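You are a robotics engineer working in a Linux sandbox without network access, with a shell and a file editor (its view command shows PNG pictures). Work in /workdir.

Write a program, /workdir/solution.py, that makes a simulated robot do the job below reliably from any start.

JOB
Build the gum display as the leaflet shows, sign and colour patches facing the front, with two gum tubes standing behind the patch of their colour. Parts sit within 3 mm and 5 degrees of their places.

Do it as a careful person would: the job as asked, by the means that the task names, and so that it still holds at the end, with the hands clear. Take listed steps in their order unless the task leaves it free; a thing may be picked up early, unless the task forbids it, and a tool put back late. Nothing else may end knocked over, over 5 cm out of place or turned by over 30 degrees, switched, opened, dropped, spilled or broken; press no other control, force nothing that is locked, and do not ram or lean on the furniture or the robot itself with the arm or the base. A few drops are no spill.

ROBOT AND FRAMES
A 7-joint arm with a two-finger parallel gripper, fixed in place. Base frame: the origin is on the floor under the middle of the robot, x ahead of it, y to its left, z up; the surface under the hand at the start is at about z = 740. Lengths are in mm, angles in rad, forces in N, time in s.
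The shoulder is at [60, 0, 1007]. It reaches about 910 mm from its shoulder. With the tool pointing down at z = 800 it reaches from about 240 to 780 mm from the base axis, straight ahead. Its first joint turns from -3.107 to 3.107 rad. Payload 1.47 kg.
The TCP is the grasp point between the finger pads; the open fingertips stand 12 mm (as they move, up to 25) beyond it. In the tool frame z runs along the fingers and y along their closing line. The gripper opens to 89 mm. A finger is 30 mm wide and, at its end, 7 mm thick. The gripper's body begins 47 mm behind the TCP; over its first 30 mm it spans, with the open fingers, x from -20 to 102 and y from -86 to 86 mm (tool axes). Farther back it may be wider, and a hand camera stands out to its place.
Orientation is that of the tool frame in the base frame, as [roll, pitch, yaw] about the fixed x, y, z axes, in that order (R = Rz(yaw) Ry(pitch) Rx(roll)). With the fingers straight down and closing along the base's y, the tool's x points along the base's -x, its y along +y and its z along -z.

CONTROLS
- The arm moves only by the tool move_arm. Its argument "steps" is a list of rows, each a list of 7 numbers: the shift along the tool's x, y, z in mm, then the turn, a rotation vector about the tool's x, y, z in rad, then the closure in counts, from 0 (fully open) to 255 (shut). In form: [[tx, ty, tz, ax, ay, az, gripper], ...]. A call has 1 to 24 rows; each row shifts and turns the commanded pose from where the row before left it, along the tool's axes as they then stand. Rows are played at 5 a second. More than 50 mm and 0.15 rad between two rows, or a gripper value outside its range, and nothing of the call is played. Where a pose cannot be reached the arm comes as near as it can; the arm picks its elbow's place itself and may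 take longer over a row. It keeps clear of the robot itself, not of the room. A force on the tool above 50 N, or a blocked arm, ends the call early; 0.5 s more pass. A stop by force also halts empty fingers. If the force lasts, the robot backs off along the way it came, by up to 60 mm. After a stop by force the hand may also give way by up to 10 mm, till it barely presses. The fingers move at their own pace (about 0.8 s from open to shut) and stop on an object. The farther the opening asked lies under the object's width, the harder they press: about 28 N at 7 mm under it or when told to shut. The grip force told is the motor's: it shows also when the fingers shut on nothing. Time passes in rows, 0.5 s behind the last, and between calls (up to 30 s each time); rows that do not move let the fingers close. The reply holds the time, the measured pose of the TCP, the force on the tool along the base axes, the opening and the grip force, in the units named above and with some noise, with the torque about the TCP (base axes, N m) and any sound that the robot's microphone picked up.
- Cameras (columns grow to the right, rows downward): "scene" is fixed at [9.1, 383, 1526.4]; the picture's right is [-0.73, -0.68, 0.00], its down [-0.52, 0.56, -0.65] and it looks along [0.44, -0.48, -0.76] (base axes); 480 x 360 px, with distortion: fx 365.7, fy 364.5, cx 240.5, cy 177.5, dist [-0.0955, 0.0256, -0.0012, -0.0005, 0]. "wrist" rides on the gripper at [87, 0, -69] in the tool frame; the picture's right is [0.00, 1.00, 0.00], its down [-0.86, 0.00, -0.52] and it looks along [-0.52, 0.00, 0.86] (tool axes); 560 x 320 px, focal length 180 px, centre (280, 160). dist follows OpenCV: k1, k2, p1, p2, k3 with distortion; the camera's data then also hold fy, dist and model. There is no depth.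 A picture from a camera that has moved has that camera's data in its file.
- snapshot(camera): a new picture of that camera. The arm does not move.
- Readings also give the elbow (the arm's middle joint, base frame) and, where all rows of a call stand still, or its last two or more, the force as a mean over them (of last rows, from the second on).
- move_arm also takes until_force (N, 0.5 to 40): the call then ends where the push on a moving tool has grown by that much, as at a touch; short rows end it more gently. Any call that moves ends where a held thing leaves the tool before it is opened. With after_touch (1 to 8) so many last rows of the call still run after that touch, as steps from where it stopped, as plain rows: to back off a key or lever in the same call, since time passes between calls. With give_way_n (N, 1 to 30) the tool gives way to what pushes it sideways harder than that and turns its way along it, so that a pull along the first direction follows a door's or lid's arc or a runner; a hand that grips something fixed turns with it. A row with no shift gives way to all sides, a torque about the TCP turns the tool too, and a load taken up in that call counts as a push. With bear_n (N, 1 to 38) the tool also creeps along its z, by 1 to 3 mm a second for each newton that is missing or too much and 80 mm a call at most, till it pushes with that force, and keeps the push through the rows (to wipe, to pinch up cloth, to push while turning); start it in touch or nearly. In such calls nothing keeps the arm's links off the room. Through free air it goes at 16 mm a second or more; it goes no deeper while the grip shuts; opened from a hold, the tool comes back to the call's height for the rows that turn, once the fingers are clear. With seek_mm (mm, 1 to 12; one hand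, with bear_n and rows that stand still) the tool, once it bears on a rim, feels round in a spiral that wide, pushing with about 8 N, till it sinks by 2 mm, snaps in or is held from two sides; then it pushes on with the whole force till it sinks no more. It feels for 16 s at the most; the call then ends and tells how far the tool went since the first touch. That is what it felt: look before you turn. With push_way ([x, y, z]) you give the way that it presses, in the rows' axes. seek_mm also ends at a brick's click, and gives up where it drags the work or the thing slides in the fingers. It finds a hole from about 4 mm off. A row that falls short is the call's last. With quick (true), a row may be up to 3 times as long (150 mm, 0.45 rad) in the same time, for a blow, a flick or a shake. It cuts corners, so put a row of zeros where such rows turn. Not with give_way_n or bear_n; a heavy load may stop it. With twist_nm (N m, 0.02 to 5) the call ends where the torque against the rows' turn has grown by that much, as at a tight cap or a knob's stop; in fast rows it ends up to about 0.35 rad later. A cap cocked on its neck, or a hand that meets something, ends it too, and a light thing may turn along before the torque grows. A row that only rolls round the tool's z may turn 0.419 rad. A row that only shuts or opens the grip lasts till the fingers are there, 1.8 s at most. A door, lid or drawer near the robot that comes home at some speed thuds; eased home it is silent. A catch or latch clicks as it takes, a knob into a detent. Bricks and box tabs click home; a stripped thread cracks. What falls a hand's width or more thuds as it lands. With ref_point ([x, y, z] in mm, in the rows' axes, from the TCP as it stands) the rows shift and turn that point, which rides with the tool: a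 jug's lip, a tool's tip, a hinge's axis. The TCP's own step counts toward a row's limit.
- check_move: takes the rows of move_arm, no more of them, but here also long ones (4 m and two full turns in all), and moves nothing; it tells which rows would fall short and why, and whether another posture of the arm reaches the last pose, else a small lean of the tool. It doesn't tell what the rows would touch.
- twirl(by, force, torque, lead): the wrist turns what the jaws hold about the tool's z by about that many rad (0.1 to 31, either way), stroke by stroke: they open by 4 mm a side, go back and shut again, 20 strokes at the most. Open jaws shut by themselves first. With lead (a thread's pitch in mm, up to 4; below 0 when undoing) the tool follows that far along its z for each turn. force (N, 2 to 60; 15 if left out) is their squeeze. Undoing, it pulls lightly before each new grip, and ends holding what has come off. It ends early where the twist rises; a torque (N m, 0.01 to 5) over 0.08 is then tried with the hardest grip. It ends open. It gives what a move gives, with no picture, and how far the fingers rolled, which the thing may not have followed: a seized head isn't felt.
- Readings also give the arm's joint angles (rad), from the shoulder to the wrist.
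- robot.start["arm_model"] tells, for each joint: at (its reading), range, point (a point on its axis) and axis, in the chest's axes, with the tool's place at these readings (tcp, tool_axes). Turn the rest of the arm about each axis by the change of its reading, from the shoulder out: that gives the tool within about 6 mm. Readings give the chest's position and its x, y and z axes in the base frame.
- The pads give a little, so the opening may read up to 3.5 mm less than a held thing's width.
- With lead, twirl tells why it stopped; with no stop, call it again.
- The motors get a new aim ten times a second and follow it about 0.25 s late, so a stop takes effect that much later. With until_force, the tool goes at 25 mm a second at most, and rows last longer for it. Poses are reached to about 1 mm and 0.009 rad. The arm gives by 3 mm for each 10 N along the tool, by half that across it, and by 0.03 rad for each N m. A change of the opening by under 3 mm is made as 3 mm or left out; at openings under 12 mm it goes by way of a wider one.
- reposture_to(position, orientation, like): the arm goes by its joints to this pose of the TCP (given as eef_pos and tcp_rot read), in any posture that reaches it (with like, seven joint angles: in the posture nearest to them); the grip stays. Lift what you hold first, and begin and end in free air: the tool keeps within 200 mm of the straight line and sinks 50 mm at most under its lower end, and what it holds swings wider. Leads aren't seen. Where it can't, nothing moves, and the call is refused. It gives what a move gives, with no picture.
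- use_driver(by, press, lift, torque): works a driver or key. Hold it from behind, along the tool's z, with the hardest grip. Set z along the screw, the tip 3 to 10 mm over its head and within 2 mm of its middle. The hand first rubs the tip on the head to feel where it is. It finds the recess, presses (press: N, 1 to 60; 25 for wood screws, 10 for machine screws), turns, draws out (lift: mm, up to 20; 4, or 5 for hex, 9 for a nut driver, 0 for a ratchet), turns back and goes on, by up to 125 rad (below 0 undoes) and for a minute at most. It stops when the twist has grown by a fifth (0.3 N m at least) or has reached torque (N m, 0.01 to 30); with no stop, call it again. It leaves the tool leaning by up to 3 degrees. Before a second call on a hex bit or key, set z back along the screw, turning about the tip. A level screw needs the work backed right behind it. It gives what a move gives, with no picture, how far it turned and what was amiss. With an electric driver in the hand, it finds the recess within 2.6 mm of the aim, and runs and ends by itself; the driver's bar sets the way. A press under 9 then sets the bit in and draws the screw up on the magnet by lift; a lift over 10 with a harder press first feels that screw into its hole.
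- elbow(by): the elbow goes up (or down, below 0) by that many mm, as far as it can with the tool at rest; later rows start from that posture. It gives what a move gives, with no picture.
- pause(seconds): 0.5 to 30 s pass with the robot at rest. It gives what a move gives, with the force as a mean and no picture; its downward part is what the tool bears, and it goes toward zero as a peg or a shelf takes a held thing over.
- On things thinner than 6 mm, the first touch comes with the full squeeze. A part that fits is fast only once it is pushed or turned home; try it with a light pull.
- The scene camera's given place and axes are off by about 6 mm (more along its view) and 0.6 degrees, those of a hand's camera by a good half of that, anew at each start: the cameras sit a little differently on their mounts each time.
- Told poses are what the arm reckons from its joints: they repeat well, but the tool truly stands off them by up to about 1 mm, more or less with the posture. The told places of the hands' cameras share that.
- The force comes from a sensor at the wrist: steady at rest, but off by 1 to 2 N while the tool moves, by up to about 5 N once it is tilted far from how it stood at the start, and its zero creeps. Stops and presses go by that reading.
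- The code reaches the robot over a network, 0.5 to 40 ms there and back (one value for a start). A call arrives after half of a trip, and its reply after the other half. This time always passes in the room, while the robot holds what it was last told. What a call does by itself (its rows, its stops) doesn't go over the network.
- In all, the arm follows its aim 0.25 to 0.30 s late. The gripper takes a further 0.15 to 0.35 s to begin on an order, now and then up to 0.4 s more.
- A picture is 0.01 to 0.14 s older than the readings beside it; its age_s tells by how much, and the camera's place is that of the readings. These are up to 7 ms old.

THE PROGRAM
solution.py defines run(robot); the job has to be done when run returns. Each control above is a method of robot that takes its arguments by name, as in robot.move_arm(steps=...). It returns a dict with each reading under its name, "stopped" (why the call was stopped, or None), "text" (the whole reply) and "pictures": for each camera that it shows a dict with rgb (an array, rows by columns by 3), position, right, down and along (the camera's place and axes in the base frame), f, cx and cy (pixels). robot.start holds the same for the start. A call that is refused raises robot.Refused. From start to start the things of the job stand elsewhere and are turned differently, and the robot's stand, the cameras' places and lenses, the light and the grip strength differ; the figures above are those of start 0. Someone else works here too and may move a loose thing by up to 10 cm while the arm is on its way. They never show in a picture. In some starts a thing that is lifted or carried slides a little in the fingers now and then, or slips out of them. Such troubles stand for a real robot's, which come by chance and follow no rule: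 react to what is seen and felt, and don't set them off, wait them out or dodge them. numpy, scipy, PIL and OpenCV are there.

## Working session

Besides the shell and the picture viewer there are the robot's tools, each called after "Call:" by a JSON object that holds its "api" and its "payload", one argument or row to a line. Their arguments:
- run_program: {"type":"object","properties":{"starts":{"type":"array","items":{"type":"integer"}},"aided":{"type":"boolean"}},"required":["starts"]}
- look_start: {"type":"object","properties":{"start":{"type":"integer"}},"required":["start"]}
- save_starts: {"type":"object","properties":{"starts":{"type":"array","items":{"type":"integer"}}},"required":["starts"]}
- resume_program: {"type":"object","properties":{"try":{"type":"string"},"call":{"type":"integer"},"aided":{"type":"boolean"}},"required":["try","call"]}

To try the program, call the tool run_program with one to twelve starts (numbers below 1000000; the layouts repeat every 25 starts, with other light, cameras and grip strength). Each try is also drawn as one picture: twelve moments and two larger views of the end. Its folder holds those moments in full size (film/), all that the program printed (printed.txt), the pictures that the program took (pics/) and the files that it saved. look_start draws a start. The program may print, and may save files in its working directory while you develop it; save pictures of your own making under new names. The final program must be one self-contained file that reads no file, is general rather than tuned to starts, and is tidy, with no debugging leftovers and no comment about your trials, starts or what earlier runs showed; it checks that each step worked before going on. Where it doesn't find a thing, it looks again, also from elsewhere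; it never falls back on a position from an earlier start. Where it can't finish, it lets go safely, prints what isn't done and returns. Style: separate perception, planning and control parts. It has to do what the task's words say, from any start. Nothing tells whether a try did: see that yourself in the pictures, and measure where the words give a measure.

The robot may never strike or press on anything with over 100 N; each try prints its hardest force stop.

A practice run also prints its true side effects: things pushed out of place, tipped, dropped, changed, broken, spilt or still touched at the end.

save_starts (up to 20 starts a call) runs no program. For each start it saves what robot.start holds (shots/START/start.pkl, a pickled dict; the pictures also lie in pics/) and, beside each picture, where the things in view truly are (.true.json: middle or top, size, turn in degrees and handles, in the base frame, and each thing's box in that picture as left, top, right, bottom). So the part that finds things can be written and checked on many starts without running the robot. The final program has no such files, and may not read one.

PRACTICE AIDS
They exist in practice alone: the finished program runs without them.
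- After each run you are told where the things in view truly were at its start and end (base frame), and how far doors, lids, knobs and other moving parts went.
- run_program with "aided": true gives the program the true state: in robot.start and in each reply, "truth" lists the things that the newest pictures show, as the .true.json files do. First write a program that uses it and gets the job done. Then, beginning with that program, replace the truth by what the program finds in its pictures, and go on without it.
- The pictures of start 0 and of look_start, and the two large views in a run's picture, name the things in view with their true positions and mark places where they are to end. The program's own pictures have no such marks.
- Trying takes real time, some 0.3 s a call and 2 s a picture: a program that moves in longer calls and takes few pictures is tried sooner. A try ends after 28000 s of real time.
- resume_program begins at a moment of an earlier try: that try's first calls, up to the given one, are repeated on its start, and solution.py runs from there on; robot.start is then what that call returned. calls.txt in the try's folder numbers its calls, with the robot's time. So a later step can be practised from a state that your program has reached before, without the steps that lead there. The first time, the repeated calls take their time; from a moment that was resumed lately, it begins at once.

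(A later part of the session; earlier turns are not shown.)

```bash
cd /workdir && cat src/a_model.py src/d_plan.py
```

```text
"""Builds the gum display of the leaflet and stocks it with gum tubes.

The file has five parts: geometry and the shapes of the kit, perception, planning, control,
and the job itself. Lengths are in mm, angles in rad; a pose is a 4 x 4 matrix.
"""
from contextlib import suppress
from dataclasses import dataclass, replace
from functools import cached_property, lru_cache
from itertools import islice, product

import cv2
import numpy as np
from scipy.ndimage import gaussian_filter, gaussian_filter1d, map_coordinates
from scipy.optimize import least_squares, linear_sum_assignment
from scipy.spatial import ConvexHull, cKDTree
from scipy.spatial.transform import Rotation

cv2.setNumThreads(1)


class Trouble(Exception):
    """The job cannot go on."""


class Setback(Trouble):
    """A step did not work out, but can be begun again."""


class Bump(Setback):
    """The arm has met something where free air was expected."""


class Dropped(Setback):
    """The fingers have lost what they held."""


# ======================================================================================
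# Geometry
# ======================================================================================

X, Y, Z = np.eye(3)
HALF_TURN = np.diag([-1.0, -1.0, 1.0, 1.0])


def turn(vector):
    return Rotation.from_rotvec(np.asarray(vector, float)).as_matrix()


def pose(position=(0, 0, 0), rotation=None):
    matrix = np.eye(4)
    matrix[:3, 3] = position
    if rotation is not None:
        matrix[:3, :3] = rotation
    return matrix


def upright(position, yaw):
    return pose(position, turn(Z * yaw))


def inverse(frame):
    return pose(-frame[:3, :3].T @ frame[:3, 3], frame[:3, :3].T)


def carry(frame, points):
    return np.asarray(points, float) @ frame[:3, :3].T + frame[:3, 3]


def shifted(frame, shift):
    return pose(frame[:3, 3] + shift, frame[:3, :3])


def swung(frame, pivot, vector):
    """The frame after a turn about a point, both given in the outer frame."""
    return pose(pivot, turn(vector)) @ pose(-pivot) @ frame


def nudged(frame, twist):
    """The frame after a shift and a turn along its own axes."""
    return frame @ pose(twist[:3], turn(twist[3:]))


def offset(frame, other):
    """The twist that takes frame to other, along the axes of frame."""
    step = inverse(frame) @ other
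    return np.r_[step[:3, 3], Rotation.from_matrix(step[:3, :3]).as_rotvec()]


def separation(frame, other):
    """How far apart two poses are, with 0.01 rad counted as 1 mm."""
    return np.linalg.norm(offset(frame, other) * np.repeat([1, 100], 3))


def heading(frame):
    return np.arctan2(frame[1, 0], frame[0, 0])


def levelling(frame):
    """The least turn, as a vector, that makes one of the frame's axes vertical."""
    axis = frame[:3, np.abs(frame[2, :3]).argmax()]
    axis = axis * np.sign(axis[2])
    return unit(np.cross(axis, Z)) * np.arccos(min(axis[2], 1))


def wrapped(angle):
    return (angle + np.pi) % (2 * np.pi) - np.pi


def unit(vectors):
    return vectors / np.maximum(np.linalg.norm(vectors, axis=-1, keepdims=True), 1e-9)


def circle(radius, count, centre=(0, 0)):
    angles = 2 * np.pi * np.arange(count) / count
    return np.c_[np.cos(angles), np.sin(angles)] * radius + centre


def rectangle(x0, x1, y0, y1):
    return np.array([(x0, y0), (x1, y0), (x1, y1), (x0, y1)], float)


def extruded(outline, axis, level):
    """A flat outline as points in space, at the given level along the axis."""
    return np.insert(np.asarray(outline, float), axis, level, axis=1)


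def prism(outline, axis, low, high):
    return np.vstack([extruded(outline, axis, low), extruded(outline, axis, high)])


class Solid:
    """A convex body, held as its corners and its bounding planes."""

    def __init__(self, corners):
        self.corners = np.asarray(corners, float)
        planes = np.unique(np.round(ConvexHull(self.corners).equations, 5), axis=0)
        self.normals, self.levels = planes[:, :3], -planes[:, 3]

    def distance(self, points):
        """A lower bound of each point's distance from the solid; negative inside it."""
        return (points @ self.normals.T - self.levels).max(axis=1)

    def span(self, points, direction):
        """How far along the direction the line through each point enters and leaves the solid."""
        rate = self.normals @ direction
        rate = np.where(np.abs(rate) < 1e-6, 1e-6, rate)
        crossing = (self.levels - points @ self.normals.T) / rate
        return crossing[:, rate < 0].max(axis=1), crossing[:, rate > 0].min(axis=1)

    def blocks(self, eye, points, grow):
        """Which sight lines from the eye to the points cross the solid, grown by a margin."""
        gap = self.levels + grow - self.normals @ eye
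        rate = (points - eye) @ self.normals.T
        crossing = gap / np.where(np.abs(rate) < 1e-9, 1e-9, rate)
        enter = np.where(rate < 0, crossing, 0).max(axis=1)
        leave = np.where(rate >= 0, crossing, 1).min(axis=1)
        return np.maximum(enter, 0) < np.minimum(leave, 1)


class Shape:
    """A rigid thing: convex solids that fill it, and the edges that a camera may see."""

    SPACING = 1.25

    def __init__(self, colour=None, period=2 * np.pi):
        self.colour = colour
        self.period = period  # the turn about z after which its outline is the same; 0 if round
        self.solids = []
        self.edges = []

    def add_edge(self, start, end, face, other_face, kind="sharp"):
        """kind: 'sharp' has corners at its ends, 'arc' has none, 'round' shows only in profile."""
        self.edges.append((start, end, face, other_face, kind))

    def add_prism_edges(self, outline, axis, low, high, curved=False):
        """The edges of an anticlockwise outline that is drawn out along an axis."""
        along = np.eye(3)[axis]
        sides = np.roll(outline, -1, axis=0) - outline
        normals = extruded(unit(np.c_[sides[:, 1], -sides[:, 0]]), axis, 0)
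        lower, upper = extruded(outline, axis, low), extruded(outline, axis, high)
        for i, normal in enumerate(normals):
            j = (i + 1) % len(outline)
            blunt = normal @ normals[j] > 0.35 and max(abs(normal[2]), abs(normals[j][2])) > 0.9
            self.add_edge(lower[i], lower[j], -along, normal, "arc" if curved else "sharp")
            self.add_edge(upper[i], upper[j], along, normal, "arc" if curved else "sharp")
            self.add_edge(lower[j], upper[j], normal, normals[j], "round" if curved or blunt else "sharp")

    def add_opening(self, outline, height, curved=False):
        """The rim of a hole in a top face."""
        rim = extruded(outline, 2, height)
        for start, end in zip(rim, np.roll(rim, -1, axis=0)):
            self.add_edge(start, end, Z, Z, "arc" if curved else "sharp")

    @cached_property
    def hull(self):
        return Solid(np.vstack([solid.corners for solid in self.solids]))

    @cached_property
    def bounds(self):
        return self.hull.corners.min(axis=0), self.hull.corners.max(axis=0)

    @property
    def middle(self):
        return np.mean(self.bounds, axis=0)

    @property
    def size(self):
        return self.bounds[1] - self.bounds[0]

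    def turned(self, vector):
        """The pose that turns the shape about its middle."""
        return swung(pose(), self.middle, vector)

    @cached_property
    def box(self):
        low, high = self.bounds
        return Solid(prism(rectangle(low[0], high[0], low[1], high[1]), 2, low[2], high[2]))

    @cached_property
    def samples(self):
        """Points along all edges, as a table of arrays."""
        rows = []
        for number, (start, end, face, other_face, kind) in enumerate(self.edges):
            length = np.linalg.norm(end - start)
            count = int(length / 2 / self.SPACING)
            if kind == "arc":
                number = -1 - round(start[2])
            for rank in range(-count, count + 1):
                along = rank * self.SPACING
                rows.append(((start + end) / 2 + along * (end - start) / length,
                             (end - start) / length, face, other_face, number, rank,
                             99.0 if kind == "arc" else length / 2 - abs(along), kind == "round"))
        names = "point tangent face other_face edge rank margin round".split()
        return {name: np.array(column) for name, column in zip(names, zip(*rows))}

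    @cached_property
    def crown(self):
        """Points round the top faces, the angles of their normals, and a point on top, mid-way."""
        table = self.samples
        faces = np.stack([table["face"], table["other_face"]])
        rows = np.flatnonzero((faces[..., 2].max(axis=0) > 0.9) & (np.abs(table["tangent"][:, 2]) < 0.4))
        rows = rows[table["point"][rows, 2] > self.top(table["point"][rows]) - 1]
        rows = rows[np.linspace(0, len(rows) - 1, min(len(rows), 80)).astype(int)]
        normals = np.arctan2(table["tangent"][rows, 0], -table["tangent"][rows, 1])
        spot = np.array([[4.5, 0, 0]] if self.bounds[1][0] > 5 else [[0, 9, 0]], float)
        return table["point"][rows], normals, spot[0] + Z * self.top(spot)

    def top(self, points):
        """The height of the hull's top over each of the points."""
        up = self.hull.normals[:, 2] > 0.5
        normals, levels = self.hull.normals[up], self.hull.levels[up]
        return ((levels - points[:, :2] @ normals[:, :2].T) / normals[:, 2]).min(axis=1)

    @cached_property
    def skin(self):
        """Points on the edges and across the faces of the solids, for clearance tests."""
        clouds = []
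        for solid in self.solids:
            pairs = np.array(np.triu_indices(len(solid.corners), 1)).T
            for start, end in solid.corners[pairs]:
                clouds.append(np.linspace(start, end, int(np.linalg.norm(end - start) / 3) + 2))
        cloud = np.vstack(clouds)
        depth = np.min([solid.distance(cloud) for solid in self.solids], axis=0)
        cloud = cloud[depth > -0.5]
        return cloud[np.unique(np.round(cloud / 2.5), axis=0, return_index=True)[1]]


@dataclass(eq=False)
class Body:
    """A shape at a pose. The lowest `sunk` mm of it are hidden in a rack."""
    name: str
    shape: Shape
    pose: np.ndarray
    sunk: float = -1.0

    @property
    def position(self):
        return self.pose[:3, 3]

    @property
    def kind(self):
        return self.name.split()[-1]

    @property
    def centre(self):
        return carry(self.pose, self.shape.middle)

    @property
    def corners(self):
        return carry(self.pose, self.shape.hull.corners)

    @property
    def stands(self):
        """Whether it is the right way up, if perhaps a little tilted."""
        return bool(self.pose[2, 2] > 0.98)

    def at(self, new_pose):
        return replace(self, pose=new_pose)


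def moved(bodies, frame, new_frame):
    change = new_frame @ inverse(frame)
    return [body.at(change @ body.pose) for body in bodies]


def clearance(mover, bodies, shifts=((0, 0, 0),), reach=15):
    """The least gap, up to the reach, between a body and the others, when it is moved by each of the shifts."""
    back = inverse(mover.pose)
    cloud = np.vstack([carry(back @ body.pose, body.shape.skin) for body in bodies] + [np.full((1, 3), 999.0)])
    cloud = np.vstack([cloud - back[:3, :3] @ shift for shift in shifts])
    low, high = mover.shape.bounds
    cloud = cloud[((cloud > low - reach) & (cloud < high + reach)).all(axis=1)]
    return min(solid.distance(cloud).min(initial=reach) for solid in mover.shape.solids)


# ======================================================================================
# The kit, as the leaflet shows it
#
# The display's frame lies on top of the base, midway between its two slots: x points to
# the back, y to the left, z up. A part's frame lies in the middle of its underside and is
# parallel to the display's frame once the part is in place.
# ======================================================================================

THICKNESS = 5.0
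NOTCH = 5.6
CHAMFER = 1.5
BASE_HEIGHT = 22.0
BASE_FRONT, BASE_BACK, BASE_HALF_WIDTH = -72.0, 93.0, 113.7
SLOT_Y, SLOT_DEPTH = 95.0, 14.0
WALL_PITCH, LANE_PITCH = 48.0, 47.5
STEP_HEIGHT, DIVIDER_LEVEL = 28.0, 30.0
POST_X, POST_Y, POST_HEIGHT, SOCKET_DEPTH = 76.0, 75.0, 135.0, 14.0
FORK_DEPTH, SIGN_NOTCH = 18.0, 12.0
TUBE_RADIUS, TUBE_HEIGHT = 17.5, 76.0
RACK_FLOOR, RACK_DEPTH, POST_RACK_DEPTH = 4.0, 12.0, 18.0
LEVELS = np.array([0, RACK_FLOOR, RACK_FLOOR + RACK_DEPTH, BASE_HEIGHT, BASE_HEIGHT + STEP_HEIGHT])  # over the mat
LANES = LANE_PITCH * np.array([1.5, 0.5, -0.5, -1.5])
PATCH_HEIGHT = 23.0
FLAVOURS = ("teal", "orange", "purple", "white")


def notched_line(half_length, first, last, notches, width):
    """The upper or lower border of a plate; notches are pairs of place and inner level."""
    def level(place):
        return np.interp(place, (-half_length, half_length), (first, last))

    line = [(-half_length, first)]
    for place, inner in notches:
        left, right = place - width / 2, place + width / 2
        bevel = CHAMFER * np.sign(inner - level(place))
        line += [(left - CHAMFER, level(left - CHAMFER)), (left, level(left) + bevel), (left, inner),
                 (right, inner), (right, level(right) + bevel), (right + CHAMFER, level(right + CHAMFER))]
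    return np.array(line + [(half_length, last)], float)


def plate(colour, axis, length, heights, above=(), below=(), thickness=THICKNESS, notch=NOTCH):
    """An upright plate whose faces look along the axis, with notches from above and below."""
    top = notched_line(length / 2, *heights, above, notch)
    bottom = notched_line(length / 2, 0, 0, below, notch)
    shape = Shape(colour, np.pi if heights[0] == heights[1] else 2 * np.pi)
    shape.add_prism_edges(np.vstack([bottom, top[::-1]]), axis, -thickness / 2, thickness / 2)
    cuts = np.unique(np.r_[top[:, 0], bottom[:, 0]])
    for left, right in zip(cuts, cuts[1:]):
        strip = [(place, np.interp(place + inward, *line.T)) for line in (top, bottom)
                 for place, inward in ((left, 1e-4), (right, -1e-4))]
        shape.solids.append(Solid(prism(strip, axis, -thickness / 2, thickness / 2)))
    return shape


def wall(height):
    return plate("yellow", 0, 216, (height, height),
                 above=[(lane * LANE_PITCH, (height + 30) / 2) for lane in (-1, 0, 1)],
                 below=[(side * SLOT_Y, height / 2) for side in (-1, 1)])


def base_plate():
    shape = Shape("white")
    outline = rectangle(BASE_FRONT, BASE_BACK, -BASE_HALF_WIDTH, BASE_HALF_WIDTH)
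    shape.solids.append(Solid(prism(outline, 2, -BASE_HEIGHT, 0)))
    shape.add_opening(outline, 0)
    for side in (-1, 1):
        slot, socket = side * SLOT_Y, side * POST_Y
        shape.add_opening(rectangle(-62.3, 62.3, slot - NOTCH / 2, slot + NOTCH / 2), 0)
        shape.add_opening(rectangle(POST_X - 6.3, POST_X + 6.3, socket - 8.3, socket + 8.3), 0)
    return shape


def step_block():
    shape = Shape("black", np.pi)
< truncated lines 390-558 >
...its place in the display."""
    name: str
    place: tuple
    entry: float           # over the place, where the part first meets its neighbours
    play: float = 0.0      # how far from the place it may come to stand; 0 if it is held there
    shortfall: float = 6.0  # within this height over the place it may be let go
    slot: bool = False     # whether it goes into a slot that is hardly longer than its foot

    @property
    def shape(self):
        return SHAPES[self.name]

    @property
    def goal(self):
        return pose(self.place)

    @property
    def mouth(self):
        return self.place + self.entry * Z

    @property
    def body(self):
        return Body(self.name, self.shape, self.goal, max(-self.place[2], 0) + 1)

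    def holds(self, part, display):
        """Whether the part stands in this place, or so nearly that it only needs to be set right."""
        miss = carry(inverse(display), part.position) - self.place
        return part.pose[2, 2] > 0.9992 and (np.abs(miss) < (self.play + 2, self.play + 2, 5)).all()


def building_steps():
    sides, overlap = (-1, 1), FORK_DEPTH + SIGN_NOTCH
    return [*(Step("side panel", (0, side * SLOT_Y, -SLOT_DEPTH), SLOT_DEPTH, slot=True) for side in sides),
            Step("step block", (WALL_PITCH / 2, 0, 0), 26),
            Step("tall wall", (WALL_PITCH, 0, 0), 81),
            Step("medium wall", (0, 0, 0), 66),
            Step("low wall", (-WALL_PITCH, 0, 0), 52),
            *(Step("lane divider", (0, lane * LANE_PITCH, DIVIDER_LEVEL), 74 - DIVIDER_LEVEL) for lane in (1, 0, -1)),
            *(Step("sign post", (POST_X, side * POST_Y, -SOCKET_DEPTH), SOCKET_DEPTH) for side in sides),
            Step("header sign", (POST_X, 0, POST_HEIGHT - SOCKET_DEPTH - overlap), overlap, shortfall=24)]


def stocking_steps(colours):
    """The back row, then the front row; colours are those of the patches from left to right."""
    return [Step(f"{colour} gum tube", (x, y, z), 80 - z, play=3, shortfall=20)
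            for x, z in ((WALL_PITCH / 2, STEP_HEIGHT), (-WALL_PITCH / 2, 0)) for colour, y in zip(colours, LANES)]


@dataclass
class Grip:
    """The ways to take a standing part from above, best first."""
    axis: int       # of the part, along which the fingers close
    spots: tuple    # along the top: on a lopsided part to its back, else towards the camera's side
    depths: tuple   # of the fingertips under the top
    leans: tuple = (0.0, 0.15, -0.15, 0.3, -0.3, 0.45)
    rolls: tuple = (0.0,)  # a roll tips the hand towards one finger
    spins: tuple = (0.0,)  # about a round part, to put the fingers in the corners between its neighbours
    berth: float = 4.0     # between each finger and the part on the way to it
    gap: float = 4.0       # the same when it is let go


GRIPS = {
    "panel": Grip(1, (5, 24), (32, 26, 20)),
    "block": Grip(0, (0, 15, -15), (22, 16, 11, 4.5), berth=3.5),
    "wall": Grip(0, (0, 24, -24), (30, 24, 18)),
    "divider": Grip(1, (24, -24), (26, 20, 15)),
    "post": Grip(1, (0,), (40, 30), gap=3),
    "sign": Grip(0, (0, 24), (34, 26, 20), berth=5, gap=5),
    "tube": Grip(1, (-5, 0, 5), (20, 16, 13, 11, 9, 7), (0.2, 0.35, 0.0), spins=(0.75, 0.6, 0.45, 0.0, -0.75), gap=2),
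}
SLANTED = dict(leans=(0.0,), spins=(0.0,), rolls=(0.2, -0.2, 0.3, -0.3, 0.4, -0.4))  # for a tight spot
SHALLOW = dict(spots=(0,), depths=(7, 5), leans=(0.0,), spins=(np.pi / 4, -np.pi / 4, 0.0), berth=2.0)  # for between neighbours
TOUCHING = dict(depths=(0,), berth=0.0)  # for pressing on the top
STAGES = [(-25, 0, 0)] + [(x, y, -BASE_HEIGHT) for x in (-125, -160, -195) for y in (0, -70, -140, -210)]
STAGE_FRONT = -250.0  # things are put down for a while on the base, or on the mat between it and this line


@dataclass(eq=False)
class Grasp:
    part: Body
    hold: np.ndarray  # the tool's pose in the part's frame
    width: float
    depth: float
    berth: float = 5.0
    gap: float = 5.0

    @property
    def tool(self):
        return self.part.pose @ self.hold

    @property
    def above(self):
        """The tool's pose on its way to the grasp, with the fingertips well over the part."""
        direction = way_out(self.tool)
        return shifted(self.tool, direction * max(55, (self.part.corners[:, 2].max() + 45 - self.tool[2, 3]) / direction[2]))

    @property
    def opening(self):
        return self.width + 2 * self.berth

    @property
    def release(self):
        return self.width + 2 * self.gap


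def top_grasps(part, grip):
    """The grip's ways to take the part, each with a cost."""
    width = part.shape.size[grip.axis]
    for picks in product(*map(enumerate, (grip.spots, grip.depths, grip.leans, grip.rolls, grip.spins, (0, np.pi)))):
        ranks, (along, depth, lean, roll, spin, side) = zip(*picks)
        yaw = spin + side + np.pi / 2 * (1 + grip.axis)
        spot = along * (X if part.shape.period > np.pi else tool_turn(yaw)[:, 0])
        spot[2] = part.shape.top(spot[None])[0] - depth
        hold = pose(spot, tool_turn(yaw, lean) @ turn(X * roll)) @ pose(-Z * fingertip(width))
        yield np.dot(ranks, (1.5, 1.2, 1, 0.5, 0.3, 0.1)), Grasp(part, hold, width, depth, grip.berth, grip.gap)


def spun(grasp):
    """The grasp itself or, on a round part, the same grasp from all sides, each with a cost."""
    part = grasp.part
    if part.shape.period:
        return [(0, grasp)]
    easiest = azimuth(part.pose) + np.pi - tool_yaw(grasp.tool)
    return [(0.3 * abs(spin), replace(grasp, part=part.at(part.pose @ upright((0, 0, 0), easiest + spin))))
            for spin in np.linspace(-2, 2, 9)]


def hand_room(tool, opening, bodies):
    """The room round the hand on its way down to the pose; none if the wrist can't turn so."""
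    if abs(wrist_angle(tool)) > 2.5:
        return 0.0
    return clearance(hand(tool, opening), bodies, np.outer((0, 12, 30, 55, 85), way_out(tool)))


def crowding(room):
    return max(4.5 - room, 0) ** 2 / 5


def cheapest_first(options):
    return sorted(options, key=lambda option: option[0])


def nearby(bodies, point, distance=260):
    return [body for body in bodies if np.linalg.norm(body.position[:2] - point[:2]) < distance]


def in_sight(tool, mount, bodies):
    """Whether the hand camera sees the place between the fingers."""
    eye, middle = (tool @ mount)[:3, 3], tool[None, :3, 3]
    return not any(body.shape.hull.blocks(carry(inverse(body.pose), eye), carry(inverse(body.pose), middle), 2)[0]
                   for body in bodies)


def roomy_moves(part, grip, goal, others, mount):
    """Pairs of a grasp and the goal that leave the hand room where the part stands and at its goal, best first."""
    here, there = nearby(others, part.position), nearby(others, goal[:3, 3])
    fitting, options = [], []
    for cost, grasp in top_grasps(part, grip):
        tool = goal @ grasp.hold
        room = hand_room(tool, grasp.release, there)
        if room > 1 and in_sight(tool, mount, there) and clearance(hand(grasp.tool, grasp.opening), [part]) > 1.5:
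            fitting.append((cost + crowding(room), grasp))
            grasp.rooms = room  #DEV
    for cost, plain in cheapest_first(fitting)[:None if part.shape.period else 25]:
        for spin_cost, grasp in spun(plain):
            if (room := hand_room(grasp.tool, grasp.opening, here)) > 1:
                options.append((cost + spin_cost + crowding(room), grasp))
                grasp.rooms = np.array([np.ravel(plain.rooms)[0], room])  #DEV
    return [(grasp, goal) for _, grasp in cheapest_first(options)]


def grasps_in_place(part, grip, others):
    """The grasps that leave the hand room on a part that is to stay where it is, best first."""
    options = [(cost + crowding(room), grasp) for cost, grasp in top_grasps(part, grip)
               if (room := hand_room(grasp.tool, grasp.opening, others)) > 0.3]
    return [grasp for _, grasp in cheapest_first(options)]


def side_grasp(part, spot, axes, floor):
    """The deepest grasp through the spot that keeps the fingers above the floor, with its area of contact."""
    hull = part.shape.hull
    entry = hull.span(spot[None], axes[:, 2])[0][0]
    tip = pose(spot + axes[:, 2] * min(8, entry + 30), axes)
    for settled in (False, True):
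        enter, leave = hull.span(carry(tip, PAD), axes[:, 1])
        met = leave - enter > 2
        if met.sum() < 15 or leave[met].max() - enter[met].min() > FULL_OPENING - 8:
            return None, 0
        near, far = enter[met].min(), leave[met].max()
        hold = tip @ pose((0, (near + far) / 2, -fingertip(far - near)))
        grasp = Grasp(part, hold, far - near, 30, berth=min(5, (FULL_OPENING - far + near) / 2))
        if settled:
            return grasp, met.sum()
        lowest = min(hand(grasp.tool, grasp.opening).corners[:, 2].min() - 0.8,
                     hand(grasp.tool, grasp.width).corners[:, 2].min() + 0.5)
        tip = tip @ pose(Z * max(floor - lowest, 0) / grasp.tool[2, 2])


def side_grasps(part, floor):
    """Ways to take a part that lies anyhow, across either of its short sides, each with a cost.

    A plate that lies a little tilted is also pinched with the fingers level."""
    shape, up = part.shape, part.pose[2, :3]
    first, second, length = np.eye(3)[np.argsort(shape.size)]
    frames = [(first, second, length), (second, first, length)]
    if shape.size.min() <= THICKNESS and 0.01 < abs(up @ second) < 0.35:
        level = turn(unit(np.cross(second, up)) * -np.arcsin(up @ second))
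        frames.append((level @ second, level @ first, level @ length))
    for (closing, third, lengthwise), share, angle, side in product(frames, np.linspace(-1, 1, 5),
                                                                    np.arange(24) * np.pi / 12, (-1, 1)):
        inward = np.cos(angle) * third + np.sin(angle) * lengthwise
        if up @ inward < -0.55 and (shape.period or closing[1]):
            along = share * (shape.size @ length / 2 - 20)
            axes = np.c_[np.cross(side * closing, inward), side * closing, inward]
            grasp, area = side_grasp(part, shape.middle + along * length, axes, floor)
            if grasp:
                yield (40 + 2 * abs(along)) / area, grasp


def wrist_joint(tool):
    """About where the arm's sixth joint is: behind the tool, and beside it towards the forearm."""
    along = tool[:3, 2]
    swing = turn(unit(np.cross(-Z, along)) * np.arccos(np.clip(-along[2], -1, 1)))
    return tool[:3, 3] - WRIST_LENGTH * along - WRIST_OFFSET * swing @ turn(Z * azimuth(tool)) @ X


def strain(tool):
    """A cost for how far the tool is from pointing down, and the wrist from a handy distance to the shoulder."""
    distance = np.linalg.norm(wrist_joint(tool) - SHOULDER)
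    return np.arccos(np.clip(-tool[2, 2], -1, 1)) ** 2 + (max(220 - distance, distance - 590, 0) / 40) ** 2


def arm_room(tool, opening, bodies, display):
    """The room round a hand that may be slanted far, and round the wrist behind it."""
    joint = wrist_joint(tool)
    if not clear_of_bench(tool, opening, display) or joint[2] < display[2, 3] + WRIST_RADIUS:
        return 0.0
    gaps = [body.shape.box.distance(carry(inverse(body.pose), [joint]))[0] - WRIST_RADIUS for body in bodies]
    corners = hand(tool, opening).corners
    gaps += [body.shape.hull.distance(carry(inverse(body.pose), corners)).min() for body in bodies]
    return min(gaps + [hand_room(tool, opening, nearby(bodies, tool[:3, 3], 400))])


def resting_poses(part, racks, things, display):
    """Free poses for the part outside the display, each with a cost.

    Upright is best. Next comes a half-way stop on another side, a thin part on its end in a slot; last, as it lies."""
    slots = [rack.pose @ spin for rack in racks if rack.kind == part.kind for spin in (pose(), HALF_TURN)]
    stages = [display @ upright(stage, yaw) for stage in STAGES for yaw in np.arange(8) * np.pi / 4]
    pivot = np.eye(3)[GRIPS[part.kind].axis]
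    quarters = [part.shape.turned(pivot * side * np.pi / 2) for side in (-1, 1)]
    options = [(0, slot, pose()) for slot in slots] + [(0.5, stage, pose()) for stage in stages]
    options += [(50, home, quarter) for home in (slots if part.shape.size.min() <= THICKNESS else stages)
                for quarter in quarters if abs(quarter[2, :3] @ part.pose[2, :3]) < 0.7 and not part.stands]
    lying = pose((0, 0, 0), turn(levelling(part.pose)) @ part.pose[:3, :3]) @ pose(-part.shape.middle)
    options += [(100, stage, lying) for stage in stages if not part.stands]
    for cost, home, attitude in options:
        body = part.at(home @ attitude)
        body = part.at(shifted(body.pose, Z * (home[2, 3] - body.corners[:, 2].min())))
        others = things if any(home is slot for slot in slots) else things + racks
        distance = np.linalg.norm(body.centre - part.centre)
        if (carry(inverse(display), body.corners)[:, 0].min() > STAGE_FRONT and (distance > 20 or not part.stands)
                and clearance(body, others, [6 * Z]) > 3):
            yield cost + distance / 300, body.pose


def homeward_moves(part, goals, others, display):
    """Pairs of a grasp and one of the goals for a part that has fallen or stands in a tight spot, best first."""
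    lowest, levels = part.corners[:, 2].min(), display[2, 3] - BASE_HEIGHT + LEVELS
    floors = [levels[levels < lowest + 3].max(initial=lowest)]
    floors += [top for body in others if lowest + 3 < (top := body.corners[:, 2].max()) < part.corners[:, 2].max() - 4
               and clearance(part, [body]) < 15][:1]
    grasps, options = [grasp for floor in floors for grasp in side_grasps(part, floor)], []
    if part.stands:
        grasps += top_grasps(part, replace(GRIPS[part.kind], **SLANTED))
        grasps = [(cost + spin_cost, grasp) for cost, plain in grasps for spin_cost, grasp in spun(plain)]
    for cost, grasp in grasps:
        room = arm_room(grasp.tool, grasp.opening, others, display)
        if room > 0.3 and clearance(hand(grasp.tool, grasp.opening), [part]) > 2:
            cost += strain(grasp.tool) + 0.3 * crowding(room)
            options += [(cost + goal_cost + strain(goal @ grasp.hold), grasp, goal)
                        for goal_cost, goal in goals if (goal @ grasp.hold)[2, 2] < 0.05]
    for _, grasp, goal in cheapest_first(options):
        if arm_room(goal @ grasp.hold, grasp.opening, others, display) > 4:
            yield grasp, goal


def feet(held, tool):
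    """The lowest corners of a held part's box with the tool at that pose, in the tool's frame."""
    corners = carry(held.pose, held.shape.box.corners)
    return corners[np.argsort(corners @ tool[2, :3])[:4]]


def foot_line(held, tool):
    """The middle of a held part's foot with the tool at that pose, and its longer side, away from the camera."""
    corners = carry(tool, feet(held, tool))
    side = sorted(corners - corners[0], key=np.linalg.norm)[2]
    return corners.mean(axis=0), -side if side @ tool[:3, 0] > 0 else side
```

```bash
cd /workdir && sed -n 385,483p src/a_model.py; sed -n 1,78p src/d_plan.py
```

```text
    return shape


def step_block():
    shape = Shape("black", np.pi)
    outline = rectangle(-19, 19, -88, 88)
    shape.solids.append(Solid(prism(outline, 2, 0, STEP_HEIGHT)))
    shape.add_prism_edges(outline, 2, 0, STEP_HEIGHT)
    for side in (-1, 1):
        shape.add_opening(circle(4.3, 12, (0, side * LANE_PITCH)), STEP_HEIGHT, curved=True)
    return shape


def gum_tube(colour):
    shape = Shape(colour, 0)
    shape.solids.append(Solid(prism(circle(TUBE_RADIUS - 0.2, 12), 2, 0, TUBE_HEIGHT)))
    shape.add_prism_edges(circle(TUBE_RADIUS, 40), 2, 0, TUBE_HEIGHT, curved=True)
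    return shape


BASE = base_plate()
BASE_TURNED = BASE.turned(np.pi * Z)  # the other pose in which the base has the same outline
SHAPES = {
    "side panel": plate("red", 1, 124, (60, 98), above=[(-WALL_PITCH, 35), (0, 44), (WALL_PITCH, 49)]),
    "step block": step_block(),
    "tall wall": wall(74),
    "medium wall": wall(64),
    "low wall": wall(46),
    "lane divider": plate("blue", 1, 120, (24, 48), below=[(-WALL_PITCH, 8), (0, 17), (WALL_PITCH, 22)]),
    "sign post": plate("red", 1, 12, (POST_HEIGHT, POST_HEIGHT), above=[(0, POST_HEIGHT - FORK_DEPTH)],
                       thickness=16, notch=3.6),
    "header sign": plate("white", 0, 210, (72, 72), below=[(-POST_Y, SIGN_NOTCH), (POST_Y, SIGN_NOTCH)],
                         thickness=3, notch=16.6),
    **{f"{colour} gum tube": gum_tube(colour) for colour in FLAVOURS},
}


def footing(name):
    """How high a waiting part stands over the mat, and how much of it its rack hides."""
    if name.endswith(("tube", "block")):
        return 0.0, 1.0
    return RACK_FLOOR, 1 + (POST_RACK_DEPTH if name == "sign post" else RACK_DEPTH)


def rack_under(part):
    """The piece of rack round the foot of a waiting part."""
    (left, near, _), (right, far, _) = part.shape.bounds
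    shape = Shape()
    outline = rectangle(left - 17, right + 17, near - 17, far + 17)
    shape.solids.append(Solid(prism(outline, 2, -RACK_FLOOR, footing(part.name)[1] - 1)))
    return Body(f"rack of a {part.kind}", shape, part.pose)


# ======================================================================================
# The hand, in the tool's frame
# ======================================================================================

FULL_OPENING = 88.8
LINK = 55.0
PAD = np.array([(x, 0, -z) for x in range(-15, 16) for z in range(36)])  # from the middle of the fingertips


def link_angle(opening):
    return np.arcsin((opening / 2 - 8.95) / LINK)


def fingertip(opening):
    """How far the fingertips stand beyond the TCP: they swing on parallel links."""
    return LINK * np.cos(link_angle(opening)) - 30.0


@lru_cache(maxsize=None)
def hand_shape(opening, wedged):
    """The hand as it shows or, for keeping clear of things, with each stepped finger filled out to a wedge."""
    shape = Shape()
    tip, inner, swing = fingertip(opening), opening / 2, link_angle(opening)
    pivot = np.array([35.0, -91.0])
    joint = pivot + LINK * np.array([np.sin(swing), np.cos(swing)])
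    elbow = pivot + 49.8 * np.array([np.sin(swing + 0.383), np.cos(swing + 0.383)])
    pieces = [(rectangle(inner, inner + 7, tip - 8, tip), 15),
              (rectangle(inner, inner + 11.5, tip - 40, tip - 8), 16),
              ([(inner, tip - 40), (inner + 19, tip - 40), (inner + 33, tip - 56),
                (inner + 33, tip - 68), (inner, tip - 68)], 17),
              ([(inner, tip - 68), (inner + 22, tip - 68), (30, -76), (10, -76)], 18),
              (np.vstack([circle(7.5, 6, corner) for corner in (pivot, elbow, joint)]), 8)]
    pieces = [prism(outline, 0, -half_width, half_width) for outline, half_width in pieces]
    if wedged:
        pieces[:3] = [np.vstack(pieces[:3])]
    shape.solids += [Solid(corners * (1, side, 1)) for corners in pieces for side in (-1, 1)]
    housing = np.vstack([extruded(rectangle(-26, 26, -51, 51), 2, -66), extruded(circle(44, 8), 2, -150)])
    wrist = prism(circle(48, 8), 2, -260, -150)
    electronics = prism(rectangle(-58, -30, -19, 19), 2, -130, -77)
    camera = prism([(30, -130), (110, -90), (103, -60), (75, -66), (30, -110)], 1, -20, 20)
    shape.solids += [Solid(corners) for corners in (housing, wrist, electronics, camera)]
    return shape


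def hand(tool, opening, wedged=True):
    return Body("hand", hand_shape(int(round(opening)), wedged), tool)


# ======================================================================================
# Planning
# ======================================================================================

DOWN = np.diag([-1.0, 1.0, -1.0])
SHOULDER = np.array([60.0, 0.0, 1007.0])
WRIST_LENGTH, WRIST_OFFSET, WRIST_RADIUS = 247.0, 76.0, 70.0


def tool_turn(yaw, lean=0.0):
    """The tool pointing down with its camera looking towards the yaw; a lean lifts the camera."""
    return turn(Z * yaw) @ turn(Y * lean) @ DOWN


def tool_yaw(tool):
    return np.arctan2(-tool[0, 1], tool[1, 1])


def azimuth(frame):
    return np.arctan2(frame[1, 3], frame[0, 3])


def wrist_angle(tool):
    """Roughly where the last joint stands with the tool at this pose."""
    return wrapped(np.pi + azimuth(tool) - tool_yaw(tool))


def between(start, end, shares):
    """Poses on the straight way between two, with the turn that keeps the wrist off its stop."""
    spin = wrapped(azimuth(end) - azimuth(start)) + wrist_angle(start) - wrist_angle(end)
    rest = Rotation.from_matrix(start[:3, :3].T @ turn(-Z * spin) @ end[:3, :3]).as_rotvec()
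    return [pose(start[:3, 3] + share * (end[:3, 3] - start[:3, 3]),
                 turn(Z * spin * share) @ start[:3, :3] @ turn(rest * share)) for share in shares]


def way(start, end, stride, swing=0.14):
    """Even steps from one pose to another, none longer than the stride or the swing."""
    first = offset(start, between(start, end, [0.01])[0]) * 100
    count = int(max(np.linalg.norm(first[:3]) / stride, 1.1 * np.linalg.norm(first[3:]) / swing)) + 1
    shares = np.arange(1, count + 1) / count
    if count > 2 and stride > 15:
        shares = np.r_[0.25 / count, 0.9 / count, (np.arange(1, count - 1) + 0.8) / count, 1 - 0.3 / count, 1]
    return between(start, end, shares)


def way_out(tool):
    """The most upward direction that runs between the fingers."""
    return unit(Z - tool[2, 1] * tool[:3, 1])


def clear_of_bench(tool, opening, display):
    """Whether the hand keeps off the mat, and off the leaflet that leans back behind the display."""
    x, _, z = carry(inverse(display), hand(tool, opening).corners).T + [[0], [0], [BASE_HEIGHT]]
    return z.min() > 0 and z.max() > 170 and (x < 145 + 0.5 * z).all()


def route(start, end, load, bodies, floor):
    """Up, across and down, high enough for the load (bodies in the tool's frame) to pass over all."""
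    corners = np.vstack([body.corners for body in load])
    hang = max(-(corners @ tool[2, :3]).min() for tool in between(start, end, np.linspace(0, 1, 7)))
    span = end[:2, 3] - start[:2, 3]
    for body in bodies:
        points = carry(body.pose, body.shape.skin[::7]) - [*start[:2, 3], 0]
        share = np.clip(points[:, :2] @ span / (span @ span + 1), 0, 1)
        if (np.linalg.norm(points[:, :2] - share[:, None] * span, axis=1) < 130).any():
            floor = max(floor, body.corners[:, 2].max())
    rises = [floor + 35 + hang - tool[2, 3] for tool in (start, end)]
    return [shifted(tool, Z * rise) for tool, rise in zip((start, end), rises) if rise > 1] + [end]


@dataclass
class Step:
    """A part and its place in the display."""
    name: str
    place: tuple
    entry: float           # over the place, where the part first meets its neighbours
```

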